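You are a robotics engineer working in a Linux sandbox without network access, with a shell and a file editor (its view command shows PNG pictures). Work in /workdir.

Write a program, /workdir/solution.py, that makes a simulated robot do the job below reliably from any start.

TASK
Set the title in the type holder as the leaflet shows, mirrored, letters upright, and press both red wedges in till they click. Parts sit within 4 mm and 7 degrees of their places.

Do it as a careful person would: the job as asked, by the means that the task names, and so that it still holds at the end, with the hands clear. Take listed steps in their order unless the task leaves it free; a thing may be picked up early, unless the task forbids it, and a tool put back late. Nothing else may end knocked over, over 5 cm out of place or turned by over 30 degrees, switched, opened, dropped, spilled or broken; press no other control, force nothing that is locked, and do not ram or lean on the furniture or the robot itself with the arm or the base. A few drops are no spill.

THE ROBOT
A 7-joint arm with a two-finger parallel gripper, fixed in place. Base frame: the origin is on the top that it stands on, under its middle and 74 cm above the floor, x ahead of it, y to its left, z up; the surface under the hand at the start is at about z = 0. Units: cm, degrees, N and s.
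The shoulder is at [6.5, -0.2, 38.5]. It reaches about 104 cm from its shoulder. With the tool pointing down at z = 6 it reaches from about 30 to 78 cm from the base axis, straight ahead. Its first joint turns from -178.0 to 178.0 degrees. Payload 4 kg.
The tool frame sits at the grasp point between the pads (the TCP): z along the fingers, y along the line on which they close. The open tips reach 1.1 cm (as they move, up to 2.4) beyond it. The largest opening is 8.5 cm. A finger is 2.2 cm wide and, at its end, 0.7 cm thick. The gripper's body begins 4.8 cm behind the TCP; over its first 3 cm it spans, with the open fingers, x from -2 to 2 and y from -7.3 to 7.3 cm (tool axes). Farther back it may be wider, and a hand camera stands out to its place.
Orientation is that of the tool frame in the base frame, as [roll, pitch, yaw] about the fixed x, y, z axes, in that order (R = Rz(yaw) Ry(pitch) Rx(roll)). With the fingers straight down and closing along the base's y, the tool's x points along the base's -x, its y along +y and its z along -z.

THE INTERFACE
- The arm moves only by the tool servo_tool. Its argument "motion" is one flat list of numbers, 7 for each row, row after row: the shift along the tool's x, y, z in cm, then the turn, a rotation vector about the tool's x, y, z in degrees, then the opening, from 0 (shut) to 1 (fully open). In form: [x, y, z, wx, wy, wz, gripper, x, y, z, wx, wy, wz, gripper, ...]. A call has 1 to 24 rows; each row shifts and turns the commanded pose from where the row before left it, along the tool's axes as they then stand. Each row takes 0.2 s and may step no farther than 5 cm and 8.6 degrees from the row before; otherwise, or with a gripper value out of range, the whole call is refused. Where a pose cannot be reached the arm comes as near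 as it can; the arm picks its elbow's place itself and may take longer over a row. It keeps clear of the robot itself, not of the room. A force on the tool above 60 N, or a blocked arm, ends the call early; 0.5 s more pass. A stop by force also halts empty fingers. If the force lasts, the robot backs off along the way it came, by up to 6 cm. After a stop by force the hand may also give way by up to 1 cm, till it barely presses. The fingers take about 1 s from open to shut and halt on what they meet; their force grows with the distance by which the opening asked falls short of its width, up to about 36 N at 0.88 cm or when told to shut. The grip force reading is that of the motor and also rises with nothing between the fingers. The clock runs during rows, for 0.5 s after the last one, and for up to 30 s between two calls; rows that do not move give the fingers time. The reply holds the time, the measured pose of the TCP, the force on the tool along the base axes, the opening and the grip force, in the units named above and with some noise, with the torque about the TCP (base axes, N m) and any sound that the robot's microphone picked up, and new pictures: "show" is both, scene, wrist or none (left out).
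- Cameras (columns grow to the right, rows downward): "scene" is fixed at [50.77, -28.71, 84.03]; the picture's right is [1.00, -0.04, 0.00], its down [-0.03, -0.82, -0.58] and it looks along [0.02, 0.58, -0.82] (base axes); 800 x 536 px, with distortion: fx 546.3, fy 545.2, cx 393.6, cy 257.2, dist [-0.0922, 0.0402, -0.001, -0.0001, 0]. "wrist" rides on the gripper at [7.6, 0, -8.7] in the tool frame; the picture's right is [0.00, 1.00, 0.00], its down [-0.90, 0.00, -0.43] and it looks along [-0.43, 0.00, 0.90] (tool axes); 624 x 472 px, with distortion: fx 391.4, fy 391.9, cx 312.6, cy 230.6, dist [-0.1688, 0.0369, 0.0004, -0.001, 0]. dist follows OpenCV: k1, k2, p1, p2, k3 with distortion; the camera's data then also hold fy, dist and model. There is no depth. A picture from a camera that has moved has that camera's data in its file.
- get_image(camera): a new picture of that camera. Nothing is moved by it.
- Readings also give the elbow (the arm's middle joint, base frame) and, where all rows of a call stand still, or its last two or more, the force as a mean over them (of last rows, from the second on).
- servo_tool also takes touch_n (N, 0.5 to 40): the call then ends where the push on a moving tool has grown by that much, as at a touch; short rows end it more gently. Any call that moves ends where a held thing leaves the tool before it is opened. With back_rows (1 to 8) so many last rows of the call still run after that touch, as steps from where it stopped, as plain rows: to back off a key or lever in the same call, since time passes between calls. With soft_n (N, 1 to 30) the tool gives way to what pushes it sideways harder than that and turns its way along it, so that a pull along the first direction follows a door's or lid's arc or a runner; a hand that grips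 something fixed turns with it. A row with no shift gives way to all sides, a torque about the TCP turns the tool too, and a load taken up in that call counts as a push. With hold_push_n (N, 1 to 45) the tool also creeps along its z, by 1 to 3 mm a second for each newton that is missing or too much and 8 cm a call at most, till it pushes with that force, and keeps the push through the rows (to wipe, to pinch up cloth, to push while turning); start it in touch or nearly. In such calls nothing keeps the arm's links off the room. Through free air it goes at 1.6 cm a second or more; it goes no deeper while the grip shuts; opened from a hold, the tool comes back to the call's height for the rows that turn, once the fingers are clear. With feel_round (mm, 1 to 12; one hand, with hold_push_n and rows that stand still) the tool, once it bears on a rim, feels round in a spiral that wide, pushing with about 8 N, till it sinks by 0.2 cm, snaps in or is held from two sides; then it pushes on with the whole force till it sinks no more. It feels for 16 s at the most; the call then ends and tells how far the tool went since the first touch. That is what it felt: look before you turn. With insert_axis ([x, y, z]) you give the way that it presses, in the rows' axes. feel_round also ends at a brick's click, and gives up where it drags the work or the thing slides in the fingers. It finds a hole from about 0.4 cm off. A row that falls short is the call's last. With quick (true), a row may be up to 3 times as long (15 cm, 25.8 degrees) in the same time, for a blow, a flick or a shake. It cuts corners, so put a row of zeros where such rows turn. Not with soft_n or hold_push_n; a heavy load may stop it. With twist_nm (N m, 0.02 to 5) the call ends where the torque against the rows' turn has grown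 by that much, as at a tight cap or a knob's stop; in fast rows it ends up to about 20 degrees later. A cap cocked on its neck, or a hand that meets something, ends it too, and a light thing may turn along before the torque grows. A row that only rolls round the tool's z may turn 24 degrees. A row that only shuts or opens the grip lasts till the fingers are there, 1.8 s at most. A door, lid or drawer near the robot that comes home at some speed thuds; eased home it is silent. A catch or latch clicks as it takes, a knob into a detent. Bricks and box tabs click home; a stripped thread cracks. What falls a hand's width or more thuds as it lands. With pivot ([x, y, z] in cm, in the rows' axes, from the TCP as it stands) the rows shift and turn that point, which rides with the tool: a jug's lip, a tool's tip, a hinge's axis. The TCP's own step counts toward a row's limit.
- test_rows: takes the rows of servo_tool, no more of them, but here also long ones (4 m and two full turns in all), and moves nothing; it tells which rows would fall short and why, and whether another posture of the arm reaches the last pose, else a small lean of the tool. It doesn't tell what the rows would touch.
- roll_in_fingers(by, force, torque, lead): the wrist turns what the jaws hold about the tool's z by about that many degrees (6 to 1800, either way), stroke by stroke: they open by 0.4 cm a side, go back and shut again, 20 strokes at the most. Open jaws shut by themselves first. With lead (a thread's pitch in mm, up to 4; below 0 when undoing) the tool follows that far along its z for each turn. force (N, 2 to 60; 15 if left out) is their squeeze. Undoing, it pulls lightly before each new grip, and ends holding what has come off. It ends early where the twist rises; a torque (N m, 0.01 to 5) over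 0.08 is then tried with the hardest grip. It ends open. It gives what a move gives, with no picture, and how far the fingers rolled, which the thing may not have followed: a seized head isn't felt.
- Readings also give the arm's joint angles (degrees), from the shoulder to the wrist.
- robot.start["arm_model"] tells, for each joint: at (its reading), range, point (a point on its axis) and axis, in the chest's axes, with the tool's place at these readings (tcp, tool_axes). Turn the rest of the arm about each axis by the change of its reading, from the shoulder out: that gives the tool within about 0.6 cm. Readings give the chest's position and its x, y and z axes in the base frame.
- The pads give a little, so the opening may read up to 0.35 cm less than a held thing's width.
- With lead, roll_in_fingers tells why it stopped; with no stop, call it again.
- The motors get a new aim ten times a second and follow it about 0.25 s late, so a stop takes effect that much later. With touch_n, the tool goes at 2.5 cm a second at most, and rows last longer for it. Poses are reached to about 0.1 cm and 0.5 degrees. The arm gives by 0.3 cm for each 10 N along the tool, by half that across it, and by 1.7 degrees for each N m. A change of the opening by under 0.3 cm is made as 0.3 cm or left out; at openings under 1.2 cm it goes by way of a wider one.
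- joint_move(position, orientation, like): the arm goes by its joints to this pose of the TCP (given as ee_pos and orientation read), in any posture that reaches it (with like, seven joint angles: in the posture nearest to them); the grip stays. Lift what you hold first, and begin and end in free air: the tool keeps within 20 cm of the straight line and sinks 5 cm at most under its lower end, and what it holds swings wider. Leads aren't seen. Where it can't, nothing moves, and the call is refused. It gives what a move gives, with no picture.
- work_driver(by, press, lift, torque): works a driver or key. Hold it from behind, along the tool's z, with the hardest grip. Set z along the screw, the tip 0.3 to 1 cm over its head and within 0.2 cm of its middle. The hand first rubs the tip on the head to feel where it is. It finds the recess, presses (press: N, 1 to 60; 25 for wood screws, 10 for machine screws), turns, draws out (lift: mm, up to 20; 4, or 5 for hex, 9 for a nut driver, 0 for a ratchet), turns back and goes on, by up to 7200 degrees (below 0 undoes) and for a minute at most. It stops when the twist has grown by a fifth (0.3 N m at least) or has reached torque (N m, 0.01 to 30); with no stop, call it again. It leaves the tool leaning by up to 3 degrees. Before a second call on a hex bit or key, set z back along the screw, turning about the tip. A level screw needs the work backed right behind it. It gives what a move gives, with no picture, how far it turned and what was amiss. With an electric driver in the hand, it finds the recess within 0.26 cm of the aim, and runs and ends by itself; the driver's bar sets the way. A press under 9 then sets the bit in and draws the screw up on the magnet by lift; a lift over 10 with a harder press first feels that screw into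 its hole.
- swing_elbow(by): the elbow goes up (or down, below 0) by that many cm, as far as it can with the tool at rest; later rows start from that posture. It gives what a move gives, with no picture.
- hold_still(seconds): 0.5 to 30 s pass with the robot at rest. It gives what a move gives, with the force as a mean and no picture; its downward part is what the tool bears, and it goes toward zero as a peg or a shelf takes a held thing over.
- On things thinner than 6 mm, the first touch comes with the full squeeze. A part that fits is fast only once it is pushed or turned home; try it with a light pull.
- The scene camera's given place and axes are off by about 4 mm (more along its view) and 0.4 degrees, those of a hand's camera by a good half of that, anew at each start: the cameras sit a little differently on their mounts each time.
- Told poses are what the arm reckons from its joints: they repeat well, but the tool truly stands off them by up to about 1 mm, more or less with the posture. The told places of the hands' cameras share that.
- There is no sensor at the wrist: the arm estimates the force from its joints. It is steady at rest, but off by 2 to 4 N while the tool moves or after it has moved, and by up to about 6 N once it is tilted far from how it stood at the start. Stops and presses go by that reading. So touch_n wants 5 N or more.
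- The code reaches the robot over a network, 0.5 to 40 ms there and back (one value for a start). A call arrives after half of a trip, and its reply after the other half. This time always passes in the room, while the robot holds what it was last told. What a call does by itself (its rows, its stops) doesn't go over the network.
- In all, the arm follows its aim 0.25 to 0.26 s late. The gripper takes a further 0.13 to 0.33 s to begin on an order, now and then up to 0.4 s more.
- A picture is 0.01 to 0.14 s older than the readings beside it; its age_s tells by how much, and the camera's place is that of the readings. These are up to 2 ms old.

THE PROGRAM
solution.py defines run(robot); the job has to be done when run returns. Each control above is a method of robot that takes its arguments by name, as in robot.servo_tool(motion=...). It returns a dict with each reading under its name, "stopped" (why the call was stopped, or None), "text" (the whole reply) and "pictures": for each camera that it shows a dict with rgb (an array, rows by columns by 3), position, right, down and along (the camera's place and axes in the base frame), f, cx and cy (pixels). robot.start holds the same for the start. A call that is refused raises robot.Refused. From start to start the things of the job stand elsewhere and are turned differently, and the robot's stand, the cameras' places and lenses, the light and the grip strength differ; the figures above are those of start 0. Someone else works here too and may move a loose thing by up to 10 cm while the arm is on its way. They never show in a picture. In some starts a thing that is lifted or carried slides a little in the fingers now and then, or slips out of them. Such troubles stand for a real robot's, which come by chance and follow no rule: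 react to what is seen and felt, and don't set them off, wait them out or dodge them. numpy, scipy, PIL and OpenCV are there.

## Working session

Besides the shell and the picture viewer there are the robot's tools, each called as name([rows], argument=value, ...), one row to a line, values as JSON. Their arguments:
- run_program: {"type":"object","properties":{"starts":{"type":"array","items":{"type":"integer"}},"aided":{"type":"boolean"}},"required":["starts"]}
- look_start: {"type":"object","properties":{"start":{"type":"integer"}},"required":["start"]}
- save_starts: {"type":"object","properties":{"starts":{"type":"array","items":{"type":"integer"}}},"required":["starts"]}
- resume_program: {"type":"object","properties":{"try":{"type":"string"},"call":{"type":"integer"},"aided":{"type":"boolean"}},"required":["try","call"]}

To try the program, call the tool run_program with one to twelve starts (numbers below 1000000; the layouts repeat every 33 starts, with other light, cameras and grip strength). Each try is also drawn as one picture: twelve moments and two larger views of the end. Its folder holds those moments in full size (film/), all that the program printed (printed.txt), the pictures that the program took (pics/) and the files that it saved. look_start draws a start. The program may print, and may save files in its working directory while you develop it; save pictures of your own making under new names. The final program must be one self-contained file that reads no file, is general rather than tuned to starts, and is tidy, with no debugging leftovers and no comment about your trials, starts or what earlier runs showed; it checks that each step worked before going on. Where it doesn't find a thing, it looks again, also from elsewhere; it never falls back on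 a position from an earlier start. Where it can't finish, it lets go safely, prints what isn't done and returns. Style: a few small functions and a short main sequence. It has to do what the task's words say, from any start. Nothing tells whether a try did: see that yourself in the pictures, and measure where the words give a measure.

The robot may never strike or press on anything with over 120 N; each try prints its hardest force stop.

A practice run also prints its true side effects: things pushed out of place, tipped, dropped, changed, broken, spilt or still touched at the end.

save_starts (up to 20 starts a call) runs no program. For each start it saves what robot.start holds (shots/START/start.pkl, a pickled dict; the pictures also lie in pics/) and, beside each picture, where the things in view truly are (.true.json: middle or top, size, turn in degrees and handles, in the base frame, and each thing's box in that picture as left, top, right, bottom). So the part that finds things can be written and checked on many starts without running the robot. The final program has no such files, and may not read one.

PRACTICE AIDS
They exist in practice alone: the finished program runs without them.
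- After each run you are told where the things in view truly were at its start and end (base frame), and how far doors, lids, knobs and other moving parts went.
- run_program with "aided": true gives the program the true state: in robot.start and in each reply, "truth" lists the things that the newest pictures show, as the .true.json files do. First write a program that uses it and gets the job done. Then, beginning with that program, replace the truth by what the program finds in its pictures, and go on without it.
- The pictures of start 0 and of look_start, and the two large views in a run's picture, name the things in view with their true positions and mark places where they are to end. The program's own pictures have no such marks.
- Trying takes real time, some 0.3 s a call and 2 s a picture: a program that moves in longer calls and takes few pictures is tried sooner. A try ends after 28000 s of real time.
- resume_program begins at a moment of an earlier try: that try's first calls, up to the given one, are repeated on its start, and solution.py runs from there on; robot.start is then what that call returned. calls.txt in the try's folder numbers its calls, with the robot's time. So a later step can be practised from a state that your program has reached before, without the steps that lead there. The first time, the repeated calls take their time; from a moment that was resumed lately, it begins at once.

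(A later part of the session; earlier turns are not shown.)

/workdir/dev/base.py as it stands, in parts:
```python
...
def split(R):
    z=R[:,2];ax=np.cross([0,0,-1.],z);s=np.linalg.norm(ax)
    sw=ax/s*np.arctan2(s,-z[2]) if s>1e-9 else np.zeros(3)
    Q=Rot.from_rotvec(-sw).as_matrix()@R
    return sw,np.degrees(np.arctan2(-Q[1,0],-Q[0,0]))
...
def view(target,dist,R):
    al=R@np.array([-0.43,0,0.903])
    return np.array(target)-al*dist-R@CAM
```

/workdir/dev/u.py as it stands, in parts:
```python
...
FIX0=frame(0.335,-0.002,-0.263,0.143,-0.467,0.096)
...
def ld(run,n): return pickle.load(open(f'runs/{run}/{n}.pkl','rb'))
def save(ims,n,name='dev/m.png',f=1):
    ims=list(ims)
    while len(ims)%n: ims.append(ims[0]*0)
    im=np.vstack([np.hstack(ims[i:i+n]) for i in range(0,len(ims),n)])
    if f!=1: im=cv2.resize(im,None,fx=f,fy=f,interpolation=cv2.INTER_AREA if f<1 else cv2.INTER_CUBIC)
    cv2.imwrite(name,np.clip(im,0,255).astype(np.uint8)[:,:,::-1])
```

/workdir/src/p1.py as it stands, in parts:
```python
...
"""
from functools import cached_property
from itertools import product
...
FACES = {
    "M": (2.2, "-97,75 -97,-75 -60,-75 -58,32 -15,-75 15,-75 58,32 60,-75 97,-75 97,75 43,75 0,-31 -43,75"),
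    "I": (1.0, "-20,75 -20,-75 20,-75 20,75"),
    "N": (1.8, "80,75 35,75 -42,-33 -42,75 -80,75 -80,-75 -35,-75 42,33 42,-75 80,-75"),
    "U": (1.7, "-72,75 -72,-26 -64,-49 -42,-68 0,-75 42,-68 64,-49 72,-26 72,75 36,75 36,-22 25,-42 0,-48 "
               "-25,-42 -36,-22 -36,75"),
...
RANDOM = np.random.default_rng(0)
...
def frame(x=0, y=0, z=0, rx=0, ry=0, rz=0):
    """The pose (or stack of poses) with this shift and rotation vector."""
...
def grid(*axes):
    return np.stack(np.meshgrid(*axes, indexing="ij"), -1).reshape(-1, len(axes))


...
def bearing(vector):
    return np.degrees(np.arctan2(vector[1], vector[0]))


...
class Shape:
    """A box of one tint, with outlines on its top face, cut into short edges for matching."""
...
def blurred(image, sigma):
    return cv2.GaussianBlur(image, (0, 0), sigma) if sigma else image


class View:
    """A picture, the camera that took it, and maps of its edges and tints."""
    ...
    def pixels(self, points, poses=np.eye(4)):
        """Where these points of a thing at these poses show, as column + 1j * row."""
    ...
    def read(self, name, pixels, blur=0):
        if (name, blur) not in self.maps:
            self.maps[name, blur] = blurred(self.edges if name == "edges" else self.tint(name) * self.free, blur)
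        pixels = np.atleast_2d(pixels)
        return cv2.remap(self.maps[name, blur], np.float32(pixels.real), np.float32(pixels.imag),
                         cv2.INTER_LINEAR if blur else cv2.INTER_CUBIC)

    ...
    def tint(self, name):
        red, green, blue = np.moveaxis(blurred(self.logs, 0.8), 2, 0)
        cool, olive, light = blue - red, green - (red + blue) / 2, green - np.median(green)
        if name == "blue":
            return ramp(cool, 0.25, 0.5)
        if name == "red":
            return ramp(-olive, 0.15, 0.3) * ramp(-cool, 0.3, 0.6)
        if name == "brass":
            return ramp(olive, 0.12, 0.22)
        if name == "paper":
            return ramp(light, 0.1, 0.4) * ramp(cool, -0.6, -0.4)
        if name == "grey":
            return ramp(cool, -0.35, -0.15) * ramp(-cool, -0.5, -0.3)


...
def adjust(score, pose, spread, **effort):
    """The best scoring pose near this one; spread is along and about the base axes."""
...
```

View /workdir/dev/m.png

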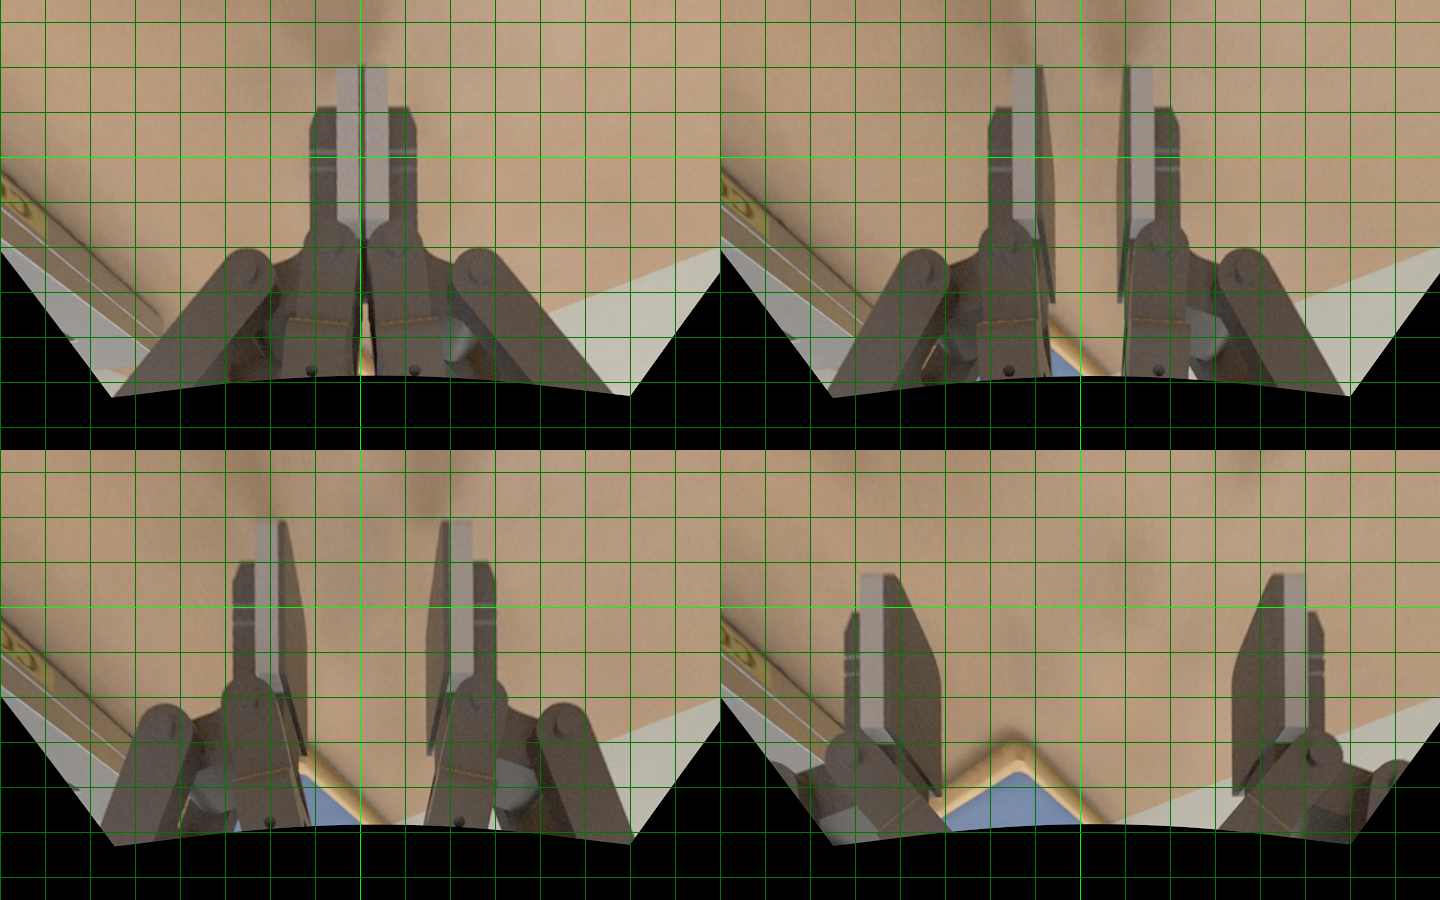

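```bash
cd /workdir && cat > src/p2.py <<'E'


# ---------------------------------------------------------------- pieces

class Piece:
    """One loose part, and where it was last seen."""

    def __init__(self, name, pose=None):
        self.name, self.pose, self.headed = name, pose, True
        if name in FACES:
            self.shape = Shape((FACES[name][0], 1.8, 2.8), "brass")
        else:
            self.shape = Shape((1.4, 1.8, 3.4), "red") if name == "wedge" else Shape((2.9, 1.8, 2.5), "grey")
        self.size = self.shape.size


def glyph(name, scale):
    """The face of a type as a picture with this many pixels to the cm; rows run along its y."""
    outlines = [np.array([point.split(",") for point in text.split()], float) for text in FACES[name][1:]]
    half = np.maximum(np.abs(outlines[0]).max(0) + 8, 40)
    half = np.round(half / 100 * scale) * 100 / scale
    canvas = np.zeros(np.int32(np.round(2 * half[::-1])), np.float32)
    cv2.fillPoly(canvas, [np.int32(16 * (outline + half - 0.5)) for outline in outlines], 1, shift=4)
    return cv2.resize(blurred(canvas, 3), np.int32(np.round(half * scale / 50)), interpolation=cv2.INTER_AREA)


def plane(columns, rows, scale, z):
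    """The pixel centres of a picture that lies level at this height, round the origin."""
    return grid([z], *[(np.arange(count) - (count - 1) / 2) / scale for count in (rows, columns)])[:, ::-1]


def likeness(view, name, poses):
    """Correlation of a type's glyph with what shows where its face would be."""
    pattern = glyph(name, 16)
    seen = view.read("gold", view.pixels(plane(*pattern.shape[::-1], 16, 1.4), poses))
    seen, pattern = seen - seen.mean(1, keepdims=True), pattern.ravel() - pattern.mean()
    return seen @ pattern / np.linalg.norm(pattern) / np.sqrt((seen ** 2).sum(1) + 0.02 ** 2 * len(pattern))


def find_faces(view, names, centre, radius):
    """(score, name, pose) of the upright types round this centre, which also gives the height."""
    scale, found = 12, []
    count, patterns = int(2 * scale * (radius + 1.3)), {name: glyph(name, scale) for name in names}
    for yaw in range(0, 360, 10):
        pose = frame(*centre[:3], rz=yaw)
        picture = view.read("gold", view.pixels(plane(count, count, scale, 1.4), pose).reshape(count, count))
        picture += RANDOM.normal(0, 0.02, picture.shape)
        for name, pattern in patterns.items():
            scores = cv2.matchTemplate(picture, pattern, cv2.TM_CCOEFF_NORMED)
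            peaks = (scores > 0.6) & (scores == cv2.dilate(scores, np.ones((9, 9))))
            for row, column in np.argwhere(peaks):
                shift = (np.array([column, row]) - (np.array(scores.shape[::-1]) - 1) / 2) / scale
                found.append((scores[row, column], name, pose @ frame(*shift)))
    return sorted(found, key=lambda item: -item[0])
E
python - <<'E'
s=open('/workdir/src/p1.py').read()
s=s.replace('''        if name == "blue":''','''        if name == "gold":
            return np.exp(self.logs - np.median(green)) @ np.float32([0.6, 0.6, -0.5])
        if name == "blue":''')
open('/workdir/src/p1.py','w').write(s)
E
cat > dev/s4.py <<'E'
exec(open('src/p1.py').read());exec(open('src/p2.py').read());exec(open('dev/u.py').read())
res={}
for run,n in [('008_start0',f'gl{i}') for i in range(6)]+[('006_start0','w0'),('006_start0','w2'),('007_start0','pre0'),('006_start0','cal0')]:
    r=ld(run,n);v=View(r['pictures']['wrist'],FIX0)
    c=np.array(r['ee_pos']);c[2]=1.9
    t0=time.time();F=find_faces(v,list(FACES),c,13);t1=time.time()
    out=[];
    for s,name,p in F:
        if any(np.linalg.norm((p-q)[:2,3])<1.2 and (name==m or len([1 for m2,q2,_ in out if np.linalg.norm((p-q2)[:2,3])<1.2])>1) for m,q,_ in out): continue
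        p=adjust(lambda P:likeness(v,name,P),p,[.06,.06,0,0,0,4],rounds=8,tries=64)
        s2=likeness(v,name,p[None])[0]
        out.append((name,p,s2))
        if s2>.85: res.setdefault((name,round(p[0,3]/3)),[]).append([p[0,3],p[1,3],bearing(p[:,0])%180,s2,np.linalg.norm((v.pose-p)[:3,3])])
    print(n,'%.1f %.1f'%(t1-t0,time.time()-t1),' '.join('%s%.2f@%.0f,%.0f'%(m,s,*p[:2,3]) for m,p,s in out if s>.7))
for k,a in sorted(res.items()): print(k,*np.array(a))
E
python dev/s4.py
```

```text
gl0 0.8 0.8 I0.99@41,9 U0.98@37,5 S0.93@32,9 R0.98@34,1 N0.99@42,1 M0.99@36,13 I0.91@38,-4 I0.92@30,1 I0.91@34,15 I0.91@31,11 I0.90@47,8 I0.91@29,2 I0.91@48,7 I0.90@37,-4 I0.91@41,13 I0.90@38,15 I0.90@37,16 I0.90@32,-0 I0.90@46,9 I0.90@45,10 I0.90@35,-3 I0.90@32,13 I0.91@34,-1 I0.90@39,14 I0.90@44,11 I0.91@33,14 I0.88@29,9 I0.88@48,4 I0.89@30,10 I0.90@42,12 I0.87@47,2 I0.88@48,3 I0.86@45,0 I0.85@44,-1 I0.92@34,16 I0.84@35,1 I0.83@42,1 I0.80@37,5 T0.80@35,17 I0.79@35,12 60.77@32,9 I0.80@36,14 T0.77@49,6 I0.88@28,8 T0.74@41,9 T0.74@38,-5 T0.74@28,3 I0.79@43,2 T0.73@43,12 T0.75@33,-1 T0.73@37,-4 T0.72@30,1 T0.71@31,1 T0.72@35,-2 T0.71@31,11 T0.72@46,9 T0.71@28,8 T0.71@41,13 T0.72@33,-1 I0.89@36,16 I0.87@44,-2
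gl1 0.8 0.7 I0.99@41,9 T0.99@29,5 U0.99@37,5 R0.98@34,1 S0.99@32,9 N0.98@42,1 M0.98@36,13 I0.91@31,1 I0.91@40,14 I0.92@42,12 I0.92@48,8 I0.90@26,6 I0.91@32,13 I0.91@47,9 I0.90@35,-2 I0.90@36,17 I0.90@34,-1 I0.90@38,16 I0.89@32,0 I0.90@27,4 I0.90@30,2 I0.90@46,9 I0.90@34,16 I0.90@29,3 I0.90@31,12 I0.90@36,-3 I0.90@44,10 I0.89@27,4 I0.91@44,11 I0.89@33,15 I0.89@39,14 I0.89@30,11 I0.88@33,-1 I0.85@43,-2 I0.86@47,4 I0.86@48,5 I0.84@35,1 I0.83@29,5 I0.84@46,2 I0.85@47,3 I0.85@42,-3 I0.84@44,-1 I0.83@42,1 T0.81@26,5 I0.84@37,5 I0.84@45,-0 I0.78@43,2 I0.80@35,12 T0.78@35,17 60.76@33,9 I0.75@29,8 I0.78@36,14 T0.77@49,7 T0.74@41,9 T0.72@32,0 I0.74@29,20 T0.70@33,-1 T0.72@33,15 T0.71@43,11 T0.71@34,16 I0.89@27,7 I0.89@36,17
gl2 0.8 0.7 E0.98@39,-3 T0.98@29,5 U0.99@37,5 S0.98@32,9 I0.99@41,9 R0.98@34,1 N0.98@42,1 I0.93@32,-0 I0.92@38,-5 I0.92@34,-2 I0.91@37,-4 I0.91@33,-1 I0.91@28,7 I0.91@34,15 I0.91@31,11 I0.90@36,-3 I0.90@30,9 I0.93@40,-6 M0.99@36,13 I0.91@27,4 I0.89@29,8 I0.90@33,13 I0.90@48,3 I0.90@27,5 I0.88@43,-3 I0.89@32,12 I0.89@47,2 I0.87@44,-2 I0.84@42,1 I0.80@38,6 I0.87@42,-5 T0.82@40,-6 I0.87@46,0 I0.83@29,5 I0.81@36,14 I0.81@35,1 I0.89@49,4 I0.79@43,2 T0.80@26,4 I0.80@35,12 60.77@33,9 T0.76@28,7 T0.75@41,9 T0.75@33,-1 T0.77@42,-5 I0.86@41,-6 T0.74@34,15 T0.72@31,11 T0.72@38,-5 T0.72@34,-2 T0.70@30,9 I0.70@40,-3 T0.71@48,3 T0.71@27,5 T0.72@29,8 T0.72@33,14 T0.70@32,12 T0.73@34,0 I0.70@31,9
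gl3 0.8 0.5 T0.99@29,5 R0.98@34,1 U0.99@38,5 S0.99@33,9 N0.99@42,1 I0.91@37,-4 I0.91@32,-1 E0.98@39,-3 I0.91@28,3 I0.91@30,1 I0.91@29,2 I0.92@39,-5 I0.90@28,9 I0.92@34,-2 I0.91@36,-3 I0.89@35,-2 I0.91@26,4 I0.90@30,11 I0.90@31,0 I0.90@27,7 I0.90@26,6 I0.89@30,10 I0.89@31,13 I0.84@43,-2 I0.85@41,-5 I0.81@37,5 I0.83@29,5 I0.84@42,-3 I0.83@44,-1 I0.82@42,1 I0.83@35,1 T0.81@26,4 I0.82@45,0 I0.80@43,2 T0.79@39,-6 I0.83@46,1 T0.74@30,1 60.75@33,9 T0.73@36,-3 T0.72@38,-5 T0.72@31,0 T0.72@34,-1 T0.71@35,-3 I0.74@46,3 T0.73@27,3 I0.76@27,16 T0.72@28,7 T0.71@26,6 T0.72@37,-4 I0.70@40,-3 T0.73@31,11 I0.72@14,-3 T0.71@29,2 T0.71@34,0
gl4 0.8 0.7 50.98@60,35 20.98@61,47 20.98@63,39 I0.92@55,44 I0.92@56,45 I0.91@74,39 I0.91@59,50 I0.91@74,41 I0.91@59,48 I0.90@73,42 I0.90@62,30 I0.90@58,47 I0.90@71,43 I0.90@72,36 I0.91@54,36 I0.90@60,32 I0.90@73,37 I0.90@59,33 I0.92@63,30 I0.91@74,38 I0.91@56,35 I0.92@55,43 I0.90@54,42 I0.89@62,50 I0.89@69,32 I0.89@70,45 I0.89@63,49 I0.89@58,34 I0.87@66,47 I0.87@70,33 I0.86@67,47 I0.86@68,46 I0.86@65,48 T0.80@60,51 T0.79@75,41 S0.71@60,35 T0.74@61,31 T0.73@57,46 T0.72@74,38 T0.71@72,42 T0.72@59,33 T0.72@57,34 T0.70@73,37 T0.72@54,36 T0.72@56,35 T0.70@60,32 T0.71@54,42 T0.70@72,43 I0.90@53,41 T0.71@59,49 T0.71@58,33 I0.81@75,41 I0.90@60,50 I0.84@68,31
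gl5 0.8 0.6 20.98@63,39 60.97@55,39 00.98@65,32 50.97@60,35 I0.91@53,42 I0.91@57,47 I0.91@55,44 I0.91@56,46 I0.91@59,49 I0.90@72,36 I0.90@52,39 I0.89@71,35 I0.91@62,30 I0.90@54,36 I0.91@55,43 I0.90@55,35 I0.89@69,32 I0.90@53,41 I0.90@74,38 I0.88@70,33 I0.89@58,33 I0.89@60,32 I0.89@56,35 I0.87@68,31 I0.87@66,28 I0.87@57,34 I0.81@53,29 I0.85@67,29 00.77@55,39 S0.75@60,35 60.77@65,32 T0.76@66,28 T0.76@51,39 20.72@61,47 T0.72@59,49 T0.73@56,46 T0.73@52,40 T0.72@74,38
w0 0.8 0.7 00.98@65,31 20.97@63,39 I0.90@66,28 I0.90@75,40 I0.90@59,46 I0.90@61,32 I0.90@63,30 I0.89@58,45 I0.92@71,32 I0.92@68,28 I0.92@69,30 I0.92@72,33 I0.92@70,31 I0.90@65,29 I0.89@74,41 I0.89@60,32 I0.91@73,34 I0.91@74,36 I0.88@71,43 I0.91@75,37 I0.90@56,42 I0.91@75,38 I0.88@59,33 I0.88@57,44 I0.86@68,45 I0.85@72,43 I0.85@69,45 I0.78@61,37 I0.83@62,34 I0.81@61,47 T0.80@76,40 60.78@65,31 T0.78@67,27 I0.74@62,45 I0.73@64,48 T0.73@62,31 I0.77@60,46 T0.73@64,29 I0.76@62,37 T0.71@62,34 T0.73@61,32 T0.71@74,41 I0.71@63,39 T0.71@64,30 I0.77@61,47
w2 0.8 0.6 20.97@61,47 20.98@63,39 00.98@65,32 60.96@55,39 I0.92@73,36 I0.92@75,38 I0.92@74,37 I0.92@64,29 I0.91@65,28 I0.91@72,35 I0.90@70,33 I0.88@73,42 I0.89@67,47 I0.89@75,41 I0.88@70,44 I0.88@62,31 I0.87@72,43 I0.88@64,49 I0.88@53,37 I0.89@63,50 I0.87@68,45 00.78@55,39 T0.77@75,40 I0.87@66,47 60.78@65,32 T0.78@62,31 50.73@60,35 I0.75@63,33 T0.72@63,30 T0.73@65,28 I0.88@75,39
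pre0 0.8 0.6 S0.98@32,9 I0.99@41,9 I0.90@31,3 T0.90@29,5 I0.91@34,17 N0.95@42,1 I0.89@27,5 M0.97@36,13 I0.88@37,17 I0.88@44,12 I0.89@33,15 I0.86@41,14 I0.88@38,16 I0.90@34,16 I0.88@42,13 I0.88@40,15 I0.85@45,11 I0.84@46,10 I0.82@35,7 I0.81@25,6 I0.80@29,5 I0.79@26,7 I0.80@43,2 60.80@33,9 I0.78@36,14 I0.83@44,-0 I0.79@42,1 I0.81@35,12 I0.79@42,-1 T0.76@27,6 I0.78@45,3 I0.82@45,1 T0.72@41,9 T0.73@36,18 I0.75@46,4 I0.70@38,5 I0.76@32,3 T0.72@46,5 I0.71@26,21 I0.74@26,15 T0.75@35,-2 I0.74@27,17
cal0 0.8 0.5 I0.91@66,26 I0.90@51,38 I0.90@52,38 I0.91@67,28 I0.90@35,16 I0.86@60,30 I0.84@53,28 I0.83@44,24 I0.84@45,11 I0.83@51,27 I0.84@44,12 I0.84@58,31 00.96@65,32 I0.83@37,17 I0.84@61,28 I0.82@42,13 I0.80@49,26 I0.81@54,34 I0.83@63,27 I0.81@47,10 I0.81@41,14 I0.82@47,25 I0.81@64,26 I0.81@40,15 I0.81@51,36 T0.78@36,17 I0.79@53,35 T0.74@57,31 T0.74@66,26 I0.77@36,14 T0.72@51,36 T0.72@35,16 I0.78@38,16 T0.72@64,26 I0.82@46,24 60.78@65,32 T0.75@53,40 T0.73@51,38 I0.89@53,40 T0.74@52,39
('0', 22) [65.11 31.54 56.15  0.98 18.71] [65.05 31.5  56.67  0.98 16.91] [65.09 31.51 56.61  0.98 17.11] [65.19 31.63 55.75  0.96 29.04]
('2', 20) [61.42 47.36 58.71  0.98 19.52] [61.37 47.42 58.52  0.97 21.36]
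('2', 21) [63.27 39.43 55.85  0.98 17.52] [63.26 39.44 55.91  0.98 18.16] [63.18 39.43 55.84  0.97 19.64] [63.24 39.44 55.85  0.98 17.53]
('5', 20) [60.13 35.24 48.62  0.98 18.18] [60.13 35.25 48.77  0.97 17.57]
('6', 18) [55.15 39.01 46.06  0.97 18.57] [55.05 39.02 45.26  0.96 21.39]
('E', 13) [39.35 -2.86 48.81  0.98 18.51] [39.34 -2.85 48.89  0.98 19.55]
('I', 9) [ 28.23   7.95 143.32   0.88  20.88] [ 26.23   5.97 141.65   0.9   21.82] [27.44  3.59 53.57  0.9  21.96] [26.51  4.26 53.98  0.89 22.19] [ 26.78   6.67 142.95   0.89  21.34] [ 28.03   7.04 142.46   0.91  21.98] [26.71  3.54 53.64  0.91 22.59] [ 26.59   5.12 141.95   0.9   22.71] [27.62  3.02 52.93  0.91 18.83] [ 28.45   8.64 142.43   0.9   17.8 ] [26.38  3.96 54.15  0.91 19.21] [ 27.19   6.98 143.26   0.9   18.4 ] [ 26.14   5.56 142.65   0.9   19.07] [26.87  5.41 53.22  0.89 23.64]
('I', 10) [30.33  1.09 52.46  0.92 20.86] [ 30.74  11.3  142.75   0.91  19.9 ] [28.64  2.34 52.79  0.91 21.34] [ 28.92   8.86 143.13   0.88  20.53] [ 30.01  10.33 143.28   0.89  20.1 ] [30.52  1.31 52.45  0.91 21.6 ] [29.52  2.06 53.87  0.9  21.64] [28.76  2.62 53.78  0.9  21.72] [ 30.85  12.1  143.23   0.9   18.72] [ 29.97  10.92 144.02   0.89  19.11] [ 30.92  10.87 142.73   0.91  21.28] [ 29.57   9.09 141.98   0.9   21.48] [ 28.71   7.97 142.82   0.89  21.73] [30.32  1.   52.42  0.91 18.42] [28.77  2.16 53.61  0.91 18.58] [ 30.44  11.27 142.68   0.9   17.33] [31.44  0.15 52.98  0.9  18.44] [ 29.61  10.16 142.42   0.89  17.45] [ 31.47  12.63 142.83   0.89  17.33] [30.74  2.55 50.99  0.9  23.58]
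('I', 11) [ 33.7   15.22 142.8    0.91  19.84] [32.16 -0.28 53.17  0.9  20.57] [ 31.88  12.79 143.38   0.9   19.73] [33.68 -1.43 52.93  0.91 20.52] [ 33.04  14.35 142.31   0.91  19.75] [ 34.37  16.12 143.93   0.92  20.  ] [ 31.67  13.19 142.84   0.91  18.45] [34.15 -1.4  53.82  0.9  22.07] [31.98  0.21 53.01  0.89 21.69] [ 33.94  16.17 143.03   0.9   18.21] [ 32.92  14.83 142.95   0.89  18.22] [33.1  -0.63 53.75  0.88 21.85] [31.82 -0.27 53.83  0.93 20.08] [34.28 -2.12 52.96  0.92 19.5 ] [33.04 -1.19 52.21  0.91 19.73] [ 33.79  14.69 143.29   0.91  21.64] [ 32.82  13.38 143.32   0.9   21.4 ] [ 32.02  12.33 142.49   0.89  21.29] [32.48 -0.63 51.97  0.91 18.55] [33.72 -1.56 53.94  0.92 18.79] [ 34.41  17.12 142.14   0.91  15.44] [ 32.62  14.73 142.77   0.89  16.61] [ 33.73  16.22 143.94   0.9   15.83]
('I', 12) [36.58 -3.57 53.39  0.9  20.9 ] [36.52 16.05 53.27  0.9  19.47] [35.32 -2.65 53.48  0.9  20.67] [35.94 16.49 52.84  0.89 19.78] [35.13 -2.13 52.78  0.9  22.36] [36.37 16.53 53.05  0.9  17.86] [36.13 -2.86 54.52  0.9  22.7 ] [35.83 16.94 53.11  0.89 18.04] [36.83 -4.02 52.61  0.91 19.4 ] [35.59 -3.1  52.94  0.9  19.39] [37.39 -4.3  53.49  0.91 20.19] [36.16 -3.39 53.94  0.91 19.61] [34.9  -2.44 52.57  0.89 19.13] [36.68 17.38 52.75  0.88 14.72] [ 35.07  16.25 143.57   0.9   29.  ]
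('I', 13) [37.76 -4.46 53.63  0.91 21.24] [37.83 15.06 52.61  0.9  18.88] [39.36 13.91 52.66  0.9  18.34] [40.35 13.51 52.06  0.91 17.3 ] [37.74 15.5  52.55  0.9  17.51] [39.19 14.41 53.77  0.89 17.32] [37.89 -4.82 52.62  0.92 19.52] [39.53 -6.03 52.65  0.93 19.86] [38.91 -5.44 52.79  0.92 21.04] [38.13 16.26 52.47  0.88 14.6 ] [40.08 14.79 51.58  0.88 14.78]
('I', 14) [40.59  9.2  57.95  0.99 17.33] [40.56 12.99 53.06  0.91 18.05] [42.36 11.65 53.7   0.9  17.86] [40.61  9.22 58.21  0.99 17.46] [42.09 12.18 53.26  0.92 17.51] [ 43.19  -1.96 142.85   0.85  22.52] [40.64  9.23 58.31  0.99 17.94] [ 43.36  -3.13 143.34   0.88  18.58] [ 41.69  -5.27 141.06   0.87  19.4 ] [ 41.27  -5.78 140.77   0.86  19.65] [40.61  9.18 57.79  0.99 17.19] [41.17 13.93 51.5   0.86 15.07] [42.41 12.97 53.12  0.88 15.54]
('I', 15) [45.88  8.97 53.1   0.9  18.28] [44.59  9.95 53.32  0.9  18.  ] [43.78 10.56 52.5   0.9  17.9 ] [ 45.22   0.05 142.93   0.86  19.6 ] [ 43.53  -2.21 143.15   0.87  20.22] [45.71  9.45 52.73  0.9  18.76] [44.37 10.47 53.25  0.9  18.17] [43.59 11.06 52.31  0.91 17.9 ] [ 44.27  -1.92 142.92   0.87  18.28] [ 45.98   0.36 144.26   0.87  18.04] [43.91 11.85 53.19  0.88 16.27] [45.11 10.96 53.14  0.85 16.98]
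('I', 16) [47.    8.14 52.67  0.9  18.63] [48.37  7.1  52.82  0.91 19.2 ] [ 48.46   4.4  143.18   0.88  19.51] [ 46.82   2.2  143.29   0.87  19.36] [ 47.52   3.15 143.64   0.88  19.38] [48.27  7.53 53.74  0.92 20.22] [46.97  8.51 53.27  0.91 19.43] [ 47.49   3.82 143.19   0.86  20.98] [ 48.41   5.04 143.28   0.86  20.96] [ 46.82   2.92 144.12   0.85  21.06] [ 48.16   3.28 143.27   0.9   18.37] [ 46.91   1.61 142.72   0.89  18.09] [ 48.96   4.35 143.05   0.89  18.68]
('I', 17) [ 51.62  39.27 143.32   0.9   19.89] [ 51.08  37.63 143.87   0.9   31.37] [ 51.64  38.4  142.68   0.9   31.88]
('I', 18) [ 55.36  44.2  142.36   0.92  19.93] [54.2  36.4  53.62  0.91 19.9 ] [ 54.81  43.48 143.71   0.92  19.98] [ 53.87  42.21 143.65   0.9   20.15] [ 53.23  41.32 143.86   0.9   20.34] [ 53.3   41.54 143.31   0.91  19.74] [ 55.36  44.28 142.84   0.91  20.09] [53.97 36.02 52.73  0.9  18.68] [ 54.55  43.2  143.21   0.91  19.88] [55.03 35.22 53.1   0.9  18.35] [ 52.69  40.73 143.53   0.9   19.75] [53.25 37.2  53.5   0.88 22.36] [ 52.78  39.93 143.52   0.89  32.93]
('I', 19) [ 56.28  45.41 143.13   0.92  19.94] [ 57.6   47.15 142.83   0.9   20.16] [55.79 35.21 53.2   0.91 19.41] [57.53 33.92 54.91  0.89 19.11] [ 57.28  46.81 142.92   0.91  20.91] [ 56.29  45.51 142.83   0.91  20.43] [58.35 32.74 52.9   0.89 17.95] [55.95 34.53 53.65  0.89 18.15] [56.91 33.83 54.1   0.87 18.01] [ 57.99  44.88 141.53   0.89  25.22] [ 55.77  41.82 144.07   0.9   25.22] [ 57.08  43.67 144.23   0.88  25.17]
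('I', 20) [ 59.47  49.64 143.     0.91  20.87] [ 58.54  48.4  143.29   0.91  20.46] [60.38 31.77 53.13  0.9  19.15] [59.18 32.67 53.13  0.9  19.05] [ 59.95  50.31 146.31   0.9   21.14] [ 58.71  48.72 143.19   0.91  21.82] [59.79 31.67 53.04  0.89 18.07] [ 59.21  46.48 144.22   0.9   25.41] [60.94 31.55 53.86  0.9  19.27] [59.96 32.28 53.33  0.89 19.94] [59.2  32.86 52.33  0.88 20.49] [59.51 29.57 52.45  0.86 26.3 ]
('I', 21) [62.25 30.4  52.72  0.9  19.51] [63.31 29.59 52.81  0.92 19.85] [62.07 50.13 53.17  0.89 20.82] [63.49 49.08 52.16  0.89 20.24] [61.76 30.18 53.27  0.91 18.52] [62.86 30.08 52.95  0.9  18.14] [63.84 29.29 53.17  0.92 18.05] [61.77 30.81 53.46  0.88 18.24] [64.04 48.65 53.74  0.88 21.35] [62.66 49.67 52.92  0.89 22.31]
('I', 22) [65.6  47.5  52.95  0.87 19.63] [66.92 46.5  53.03  0.86 19.42] [64.55 48.29 53.41  0.86 19.89] [ 66.47  28.48 142.76   0.87  20.03] [66.08 27.67 52.76  0.9  16.84] [64.64 28.73 53.37  0.9  17.32] [65.23 28.23 52.53  0.91 18.14] [66.61 46.71 53.05  0.89 19.82] [65.95 47.23 51.59  0.87 20.18] [ 66.15  26.45 142.75   0.91  26.78] [ 67.38  28.08 143.73   0.91  28.06]
('I', 23) [ 69.15  31.97 142.88   0.89  19.74] [69.51 44.51 52.31  0.89 19.4 ] [ 70.21  33.36 142.51   0.87  19.64] [67.91 45.76 52.88  0.86 19.35] [ 68.78  31.59 143.42   0.89  19.96] [ 69.73  32.83 142.45   0.88  20.16] [ 68.01  30.55 143.93   0.87  19.9 ] [ 68.15  28.19 142.89   0.92  15.94] [ 69.28  29.69 143.6    0.92  15.37] [ 70.05  30.73 142.85   0.92  15.1 ] [68.02 45.45 52.17  0.86 21.06] [69.19 44.56 53.15  0.85 20.2 ] [ 70.43  32.53 142.76   0.9   16.67] [69.99 44.16 53.    0.88 18.47] [68.3  45.45 53.27  0.87 19.05]
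('I', 24) [72.8  42.01 53.26  0.9  20.17] [71.43 43.06 52.5   0.9  19.75] [ 71.89  35.64 143.13   0.9   19.79] [ 72.9   36.99 143.19   0.9   20.07] [ 72.39  36.43 143.28   0.9   21.32] [ 71.35  35.04 143.     0.89  20.76] [ 71.13  32.16 142.96   0.92  14.91] [ 71.9   33.18 143.36   0.92  14.9 ] [ 72.82  34.42 143.13   0.91  15.04] [70.59 43.49 53.31  0.88 19.27] [ 72.82  35.78 142.69   0.92  16.84] [ 72.02  34.71 143.76   0.91  16.67] [73.22 41.71 52.59  0.88 18.03] [71.96 42.68 52.58  0.87 18.1 ]
('I', 25) [ 74.46  39.1  141.88   0.91  20.77] [73.88 41.19 52.4   0.91 20.59] [ 73.73  38.12 143.73   0.91  20.41] [ 73.67  38.16 143.3    0.9   22.18] [75.   40.11 53.02  0.9  17.2 ] [73.79 41.04 52.24  0.89 17.62] [ 73.76  35.69 143.11   0.91  15.34] [ 74.7   36.92 143.21   0.91  15.79] [ 75.34  37.78 142.86   0.91  16.17] [ 74.71  38.3  142.96   0.92  17.63] [ 73.92  37.24 143.38   0.92  17.24] [74.73 40.57 53.16  0.89 18.14] [ 75.12  38.81 138.89   0.88  17.87]
('M', 12) [35.6  12.94 54.94  0.99 18.55] [35.63 12.95 55.29  0.98 17.37] [35.64 12.99 54.77  0.99 20.24] [35.65 12.89 54.9   0.97 16.06]
('N', 14) [42.42  1.3  55.27  0.99 18.57] [42.45  1.33 55.3   0.98 20.5 ] [42.48  1.31 55.3   0.98 17.33] [42.46  1.3  55.17  0.99 18.41] [42.45  1.29 55.12  0.95 22.68]
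('R', 11) [34.33  0.87 46.73  0.98 19.41] [34.36  0.88 46.79  0.98 20.74] [34.37  0.89 46.93  0.98 18.76] [34.39  0.89 46.54  0.98 17.59]
('S', 11) [32.42  8.76 47.89  0.93 18.87] [32.48  8.76 48.77  0.99 18.38] [32.48  8.8  48.87  0.98 19.94] [32.53  8.77 48.61  0.99 16.44] [32.49  8.71 48.28  0.98 19.06]
('T', 10) [29.34  4.58 58.04  0.99 20.7 ] [29.33  4.61 58.24  0.98 20.99] [29.39  4.6  58.29  0.99 17.72] [29.34  4.52 58.8   0.9  22.89]
('U', 12) [37.45  5.02 55.99  0.98 17.65] [37.48  5.03 56.18  0.99 18.45] [37.5   5.04 56.18  0.99 17.6 ]
('U', 13) [37.51  5.03 55.65  0.99 16.31]
```

```bash
cd /workdir && python - <<'E'
s=open('/workdir/src/p1.py').read()
s=s.replace('''        if name == "gold":
            return np.exp(self.logs - np.median(green)) @ np.float32([0.6, 0.6, -0.5])
''','''        if name == "light":
            return np.exp(self.logs[..., :2].mean(2))
''')
open('/workdir/src/p1.py','w').write(s)
s=open('/workdir/src/p2.py').read()
s=s[:s.index('def likeness')]+'''def likeness(view, name, poses):
    """Correlation of a type's glyph with what shows where its face would be; low contrast counts less."""
    pattern = glyph(name, 16)
    seen = view.read("light", view.pixels(plane(*pattern.shape[::-1], 16, 1.4), poses))
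    pattern = (pattern.ravel() - pattern.mean()) / pattern.std()
    return seen @ pattern / len(pattern) / np.hypot(seen.std(1), 0.15 * seen.mean(1) + 1)


def find_faces(view, name, centre, radius):
    """Rough poses, the likeliest first, of upright types round this centre, which also gives the height."""
    scale, seeds = 12, []
    count, pattern = int(2 * scale * (radius + 1.3)), glyph(name, scale)
    for yaw in range(0, 360, 10):
        pose = frame(*centre[:3], rz=yaw)
        picture = view.read("light", view.pixels(plane(count, count, scale, 1.4), pose).reshape(count, count))
        scores = cv2.matchTemplate(picture, pattern, cv2.TM_CCOEFF_NORMED)
        rows, columns = np.nonzero((scores > 0.6) & (scores == cv2.dilate(scores, np.ones((9, 9)))))
        seeds += list(pose @ frame((columns - (scores.shape[1] - 1) / 2) / scale, (rows - (scores.shape[0] - 1) / 2) / scale))
    return np.reshape(seeds, (-1, 4, 4))
'''
s=s.replace("def glyph(","@cache\ndef glyph(")
open('/workdir/src/p2.py','w').write(s)
s=open('/workdir/src/p1.py').read().replace("import cached_property","import cache, cached_property");open('/workdir/src/p1.py','w').write(s)
E
cat > dev/s4.py <<'E'
exec(open('src/p1.py').read());exec(open('src/p2.py').read());exec(open('dev/u.py').read())
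V=[View(ld(run,n)['pictures']['wrist'],FIX0) for run,n in [('008_start0',f'gl{i}') for i in range(6)]+[('006_start0','w0'),('006_start0','w2'),('007_start0','pre0'),('007_start0','shut0')]]
for name,xy in dict(M=(35.6,12.9),I=(40.6,9.2),S=(32.5,8.8),U=(37.5,5.1)).items()|{('2',(63.3,39.5)),('0',(65.1,31.6))}:
    ps=[];vs=[];fals=0
    for v in V:
        S=find_faces(v,name,[*xy,1.9],9)
        if not len(S): continue
        sc=likeness(v,name,S);near=np.hypot(*(S[:,:2,3]-xy).T)<.7
        if name!='2' and (~near).any(): fals=max(fals,sc[~near].max())
        if not near.any(): continue
        p=S[np.where(near,sc,0).argmax()]
        p=adjust(lambda P:likeness(v,name,P),p,[.06,.06,0,0,0,4],rounds=8,tries=64);s=likeness(v,name,p[None])[0]
        if s>.88: ps.append(p);vs.append(v)
    q=adjust(lambda P:sum(likeness(v,name,P) for v in vs),ps[0],[.06,.06,.1,0,0,2])
    print(name,len(vs),'joint',q[:3,3],'false %.2f'%fals,'scores',np.array([likeness(v,name,q[None])[0] for v in vs]),'dev',np.array([np.hypot(*(p-q)[:2,3]) for p in ps]))
ims=[]
for n,c in [('w0',(68.2,35.7,2.2)),('w1',(68.2,35.7,2.2)),('w2',(68.2,35.7,2.2)),('l0',(79,46.3,.7)),('l1',(79,46.3,.7)),('l2',(79,46.3,.7)),('l3',(79,46.3,.7))]:
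    v=View(ld('006_start0',n)['pictures']['wrist'],FIX0);p=v.pixels(np.array([c]))[0]
    ims.append(cv2.resize(cv2.getRectSubPix(v.picture['rgb'],(120,120),(float(p.real),float(p.imag))),None,fx=4,fy=4,interpolation=cv2.INTER_CUBIC)*1.3)
save(ims,4)
E
python dev/s4.py
```

```text
2 4 joint [63.25 39.42  1.96] false 0.00 scores [0.93 0.94 0.89 0.93] dev [0.02 0.02 0.08 0.03]
0 3 joint [65.1  31.53  1.95] false 0.03 scores [0.91 0.9  0.91] dev [0.02 0.07 0.02]
M 4 joint [35.65 12.93  1.98] false 0.00 scores [0.89 0.93 0.92 0.91] dev [0.05 0.03 0.06 0.04]
I 5 joint [40.62  9.21  1.93] false 0.79 scores [0.9  0.96 0.94 0.94 0.91] dev [0.04 0.01 0.03 0.04 0.07]
S 6 joint [32.54  8.77  1.99] false 0.57 scores [0.88 0.92 0.93 0.94 0.93 0.84] dev [0.08 0.05 0.1  0.01 0.08 0.1 ]
U 4 joint [37.49  5.04  1.94] false 0.62 scores [0.92 0.95 0.95 0.95] dev [0.04 0.01 0.01 0.02]
```

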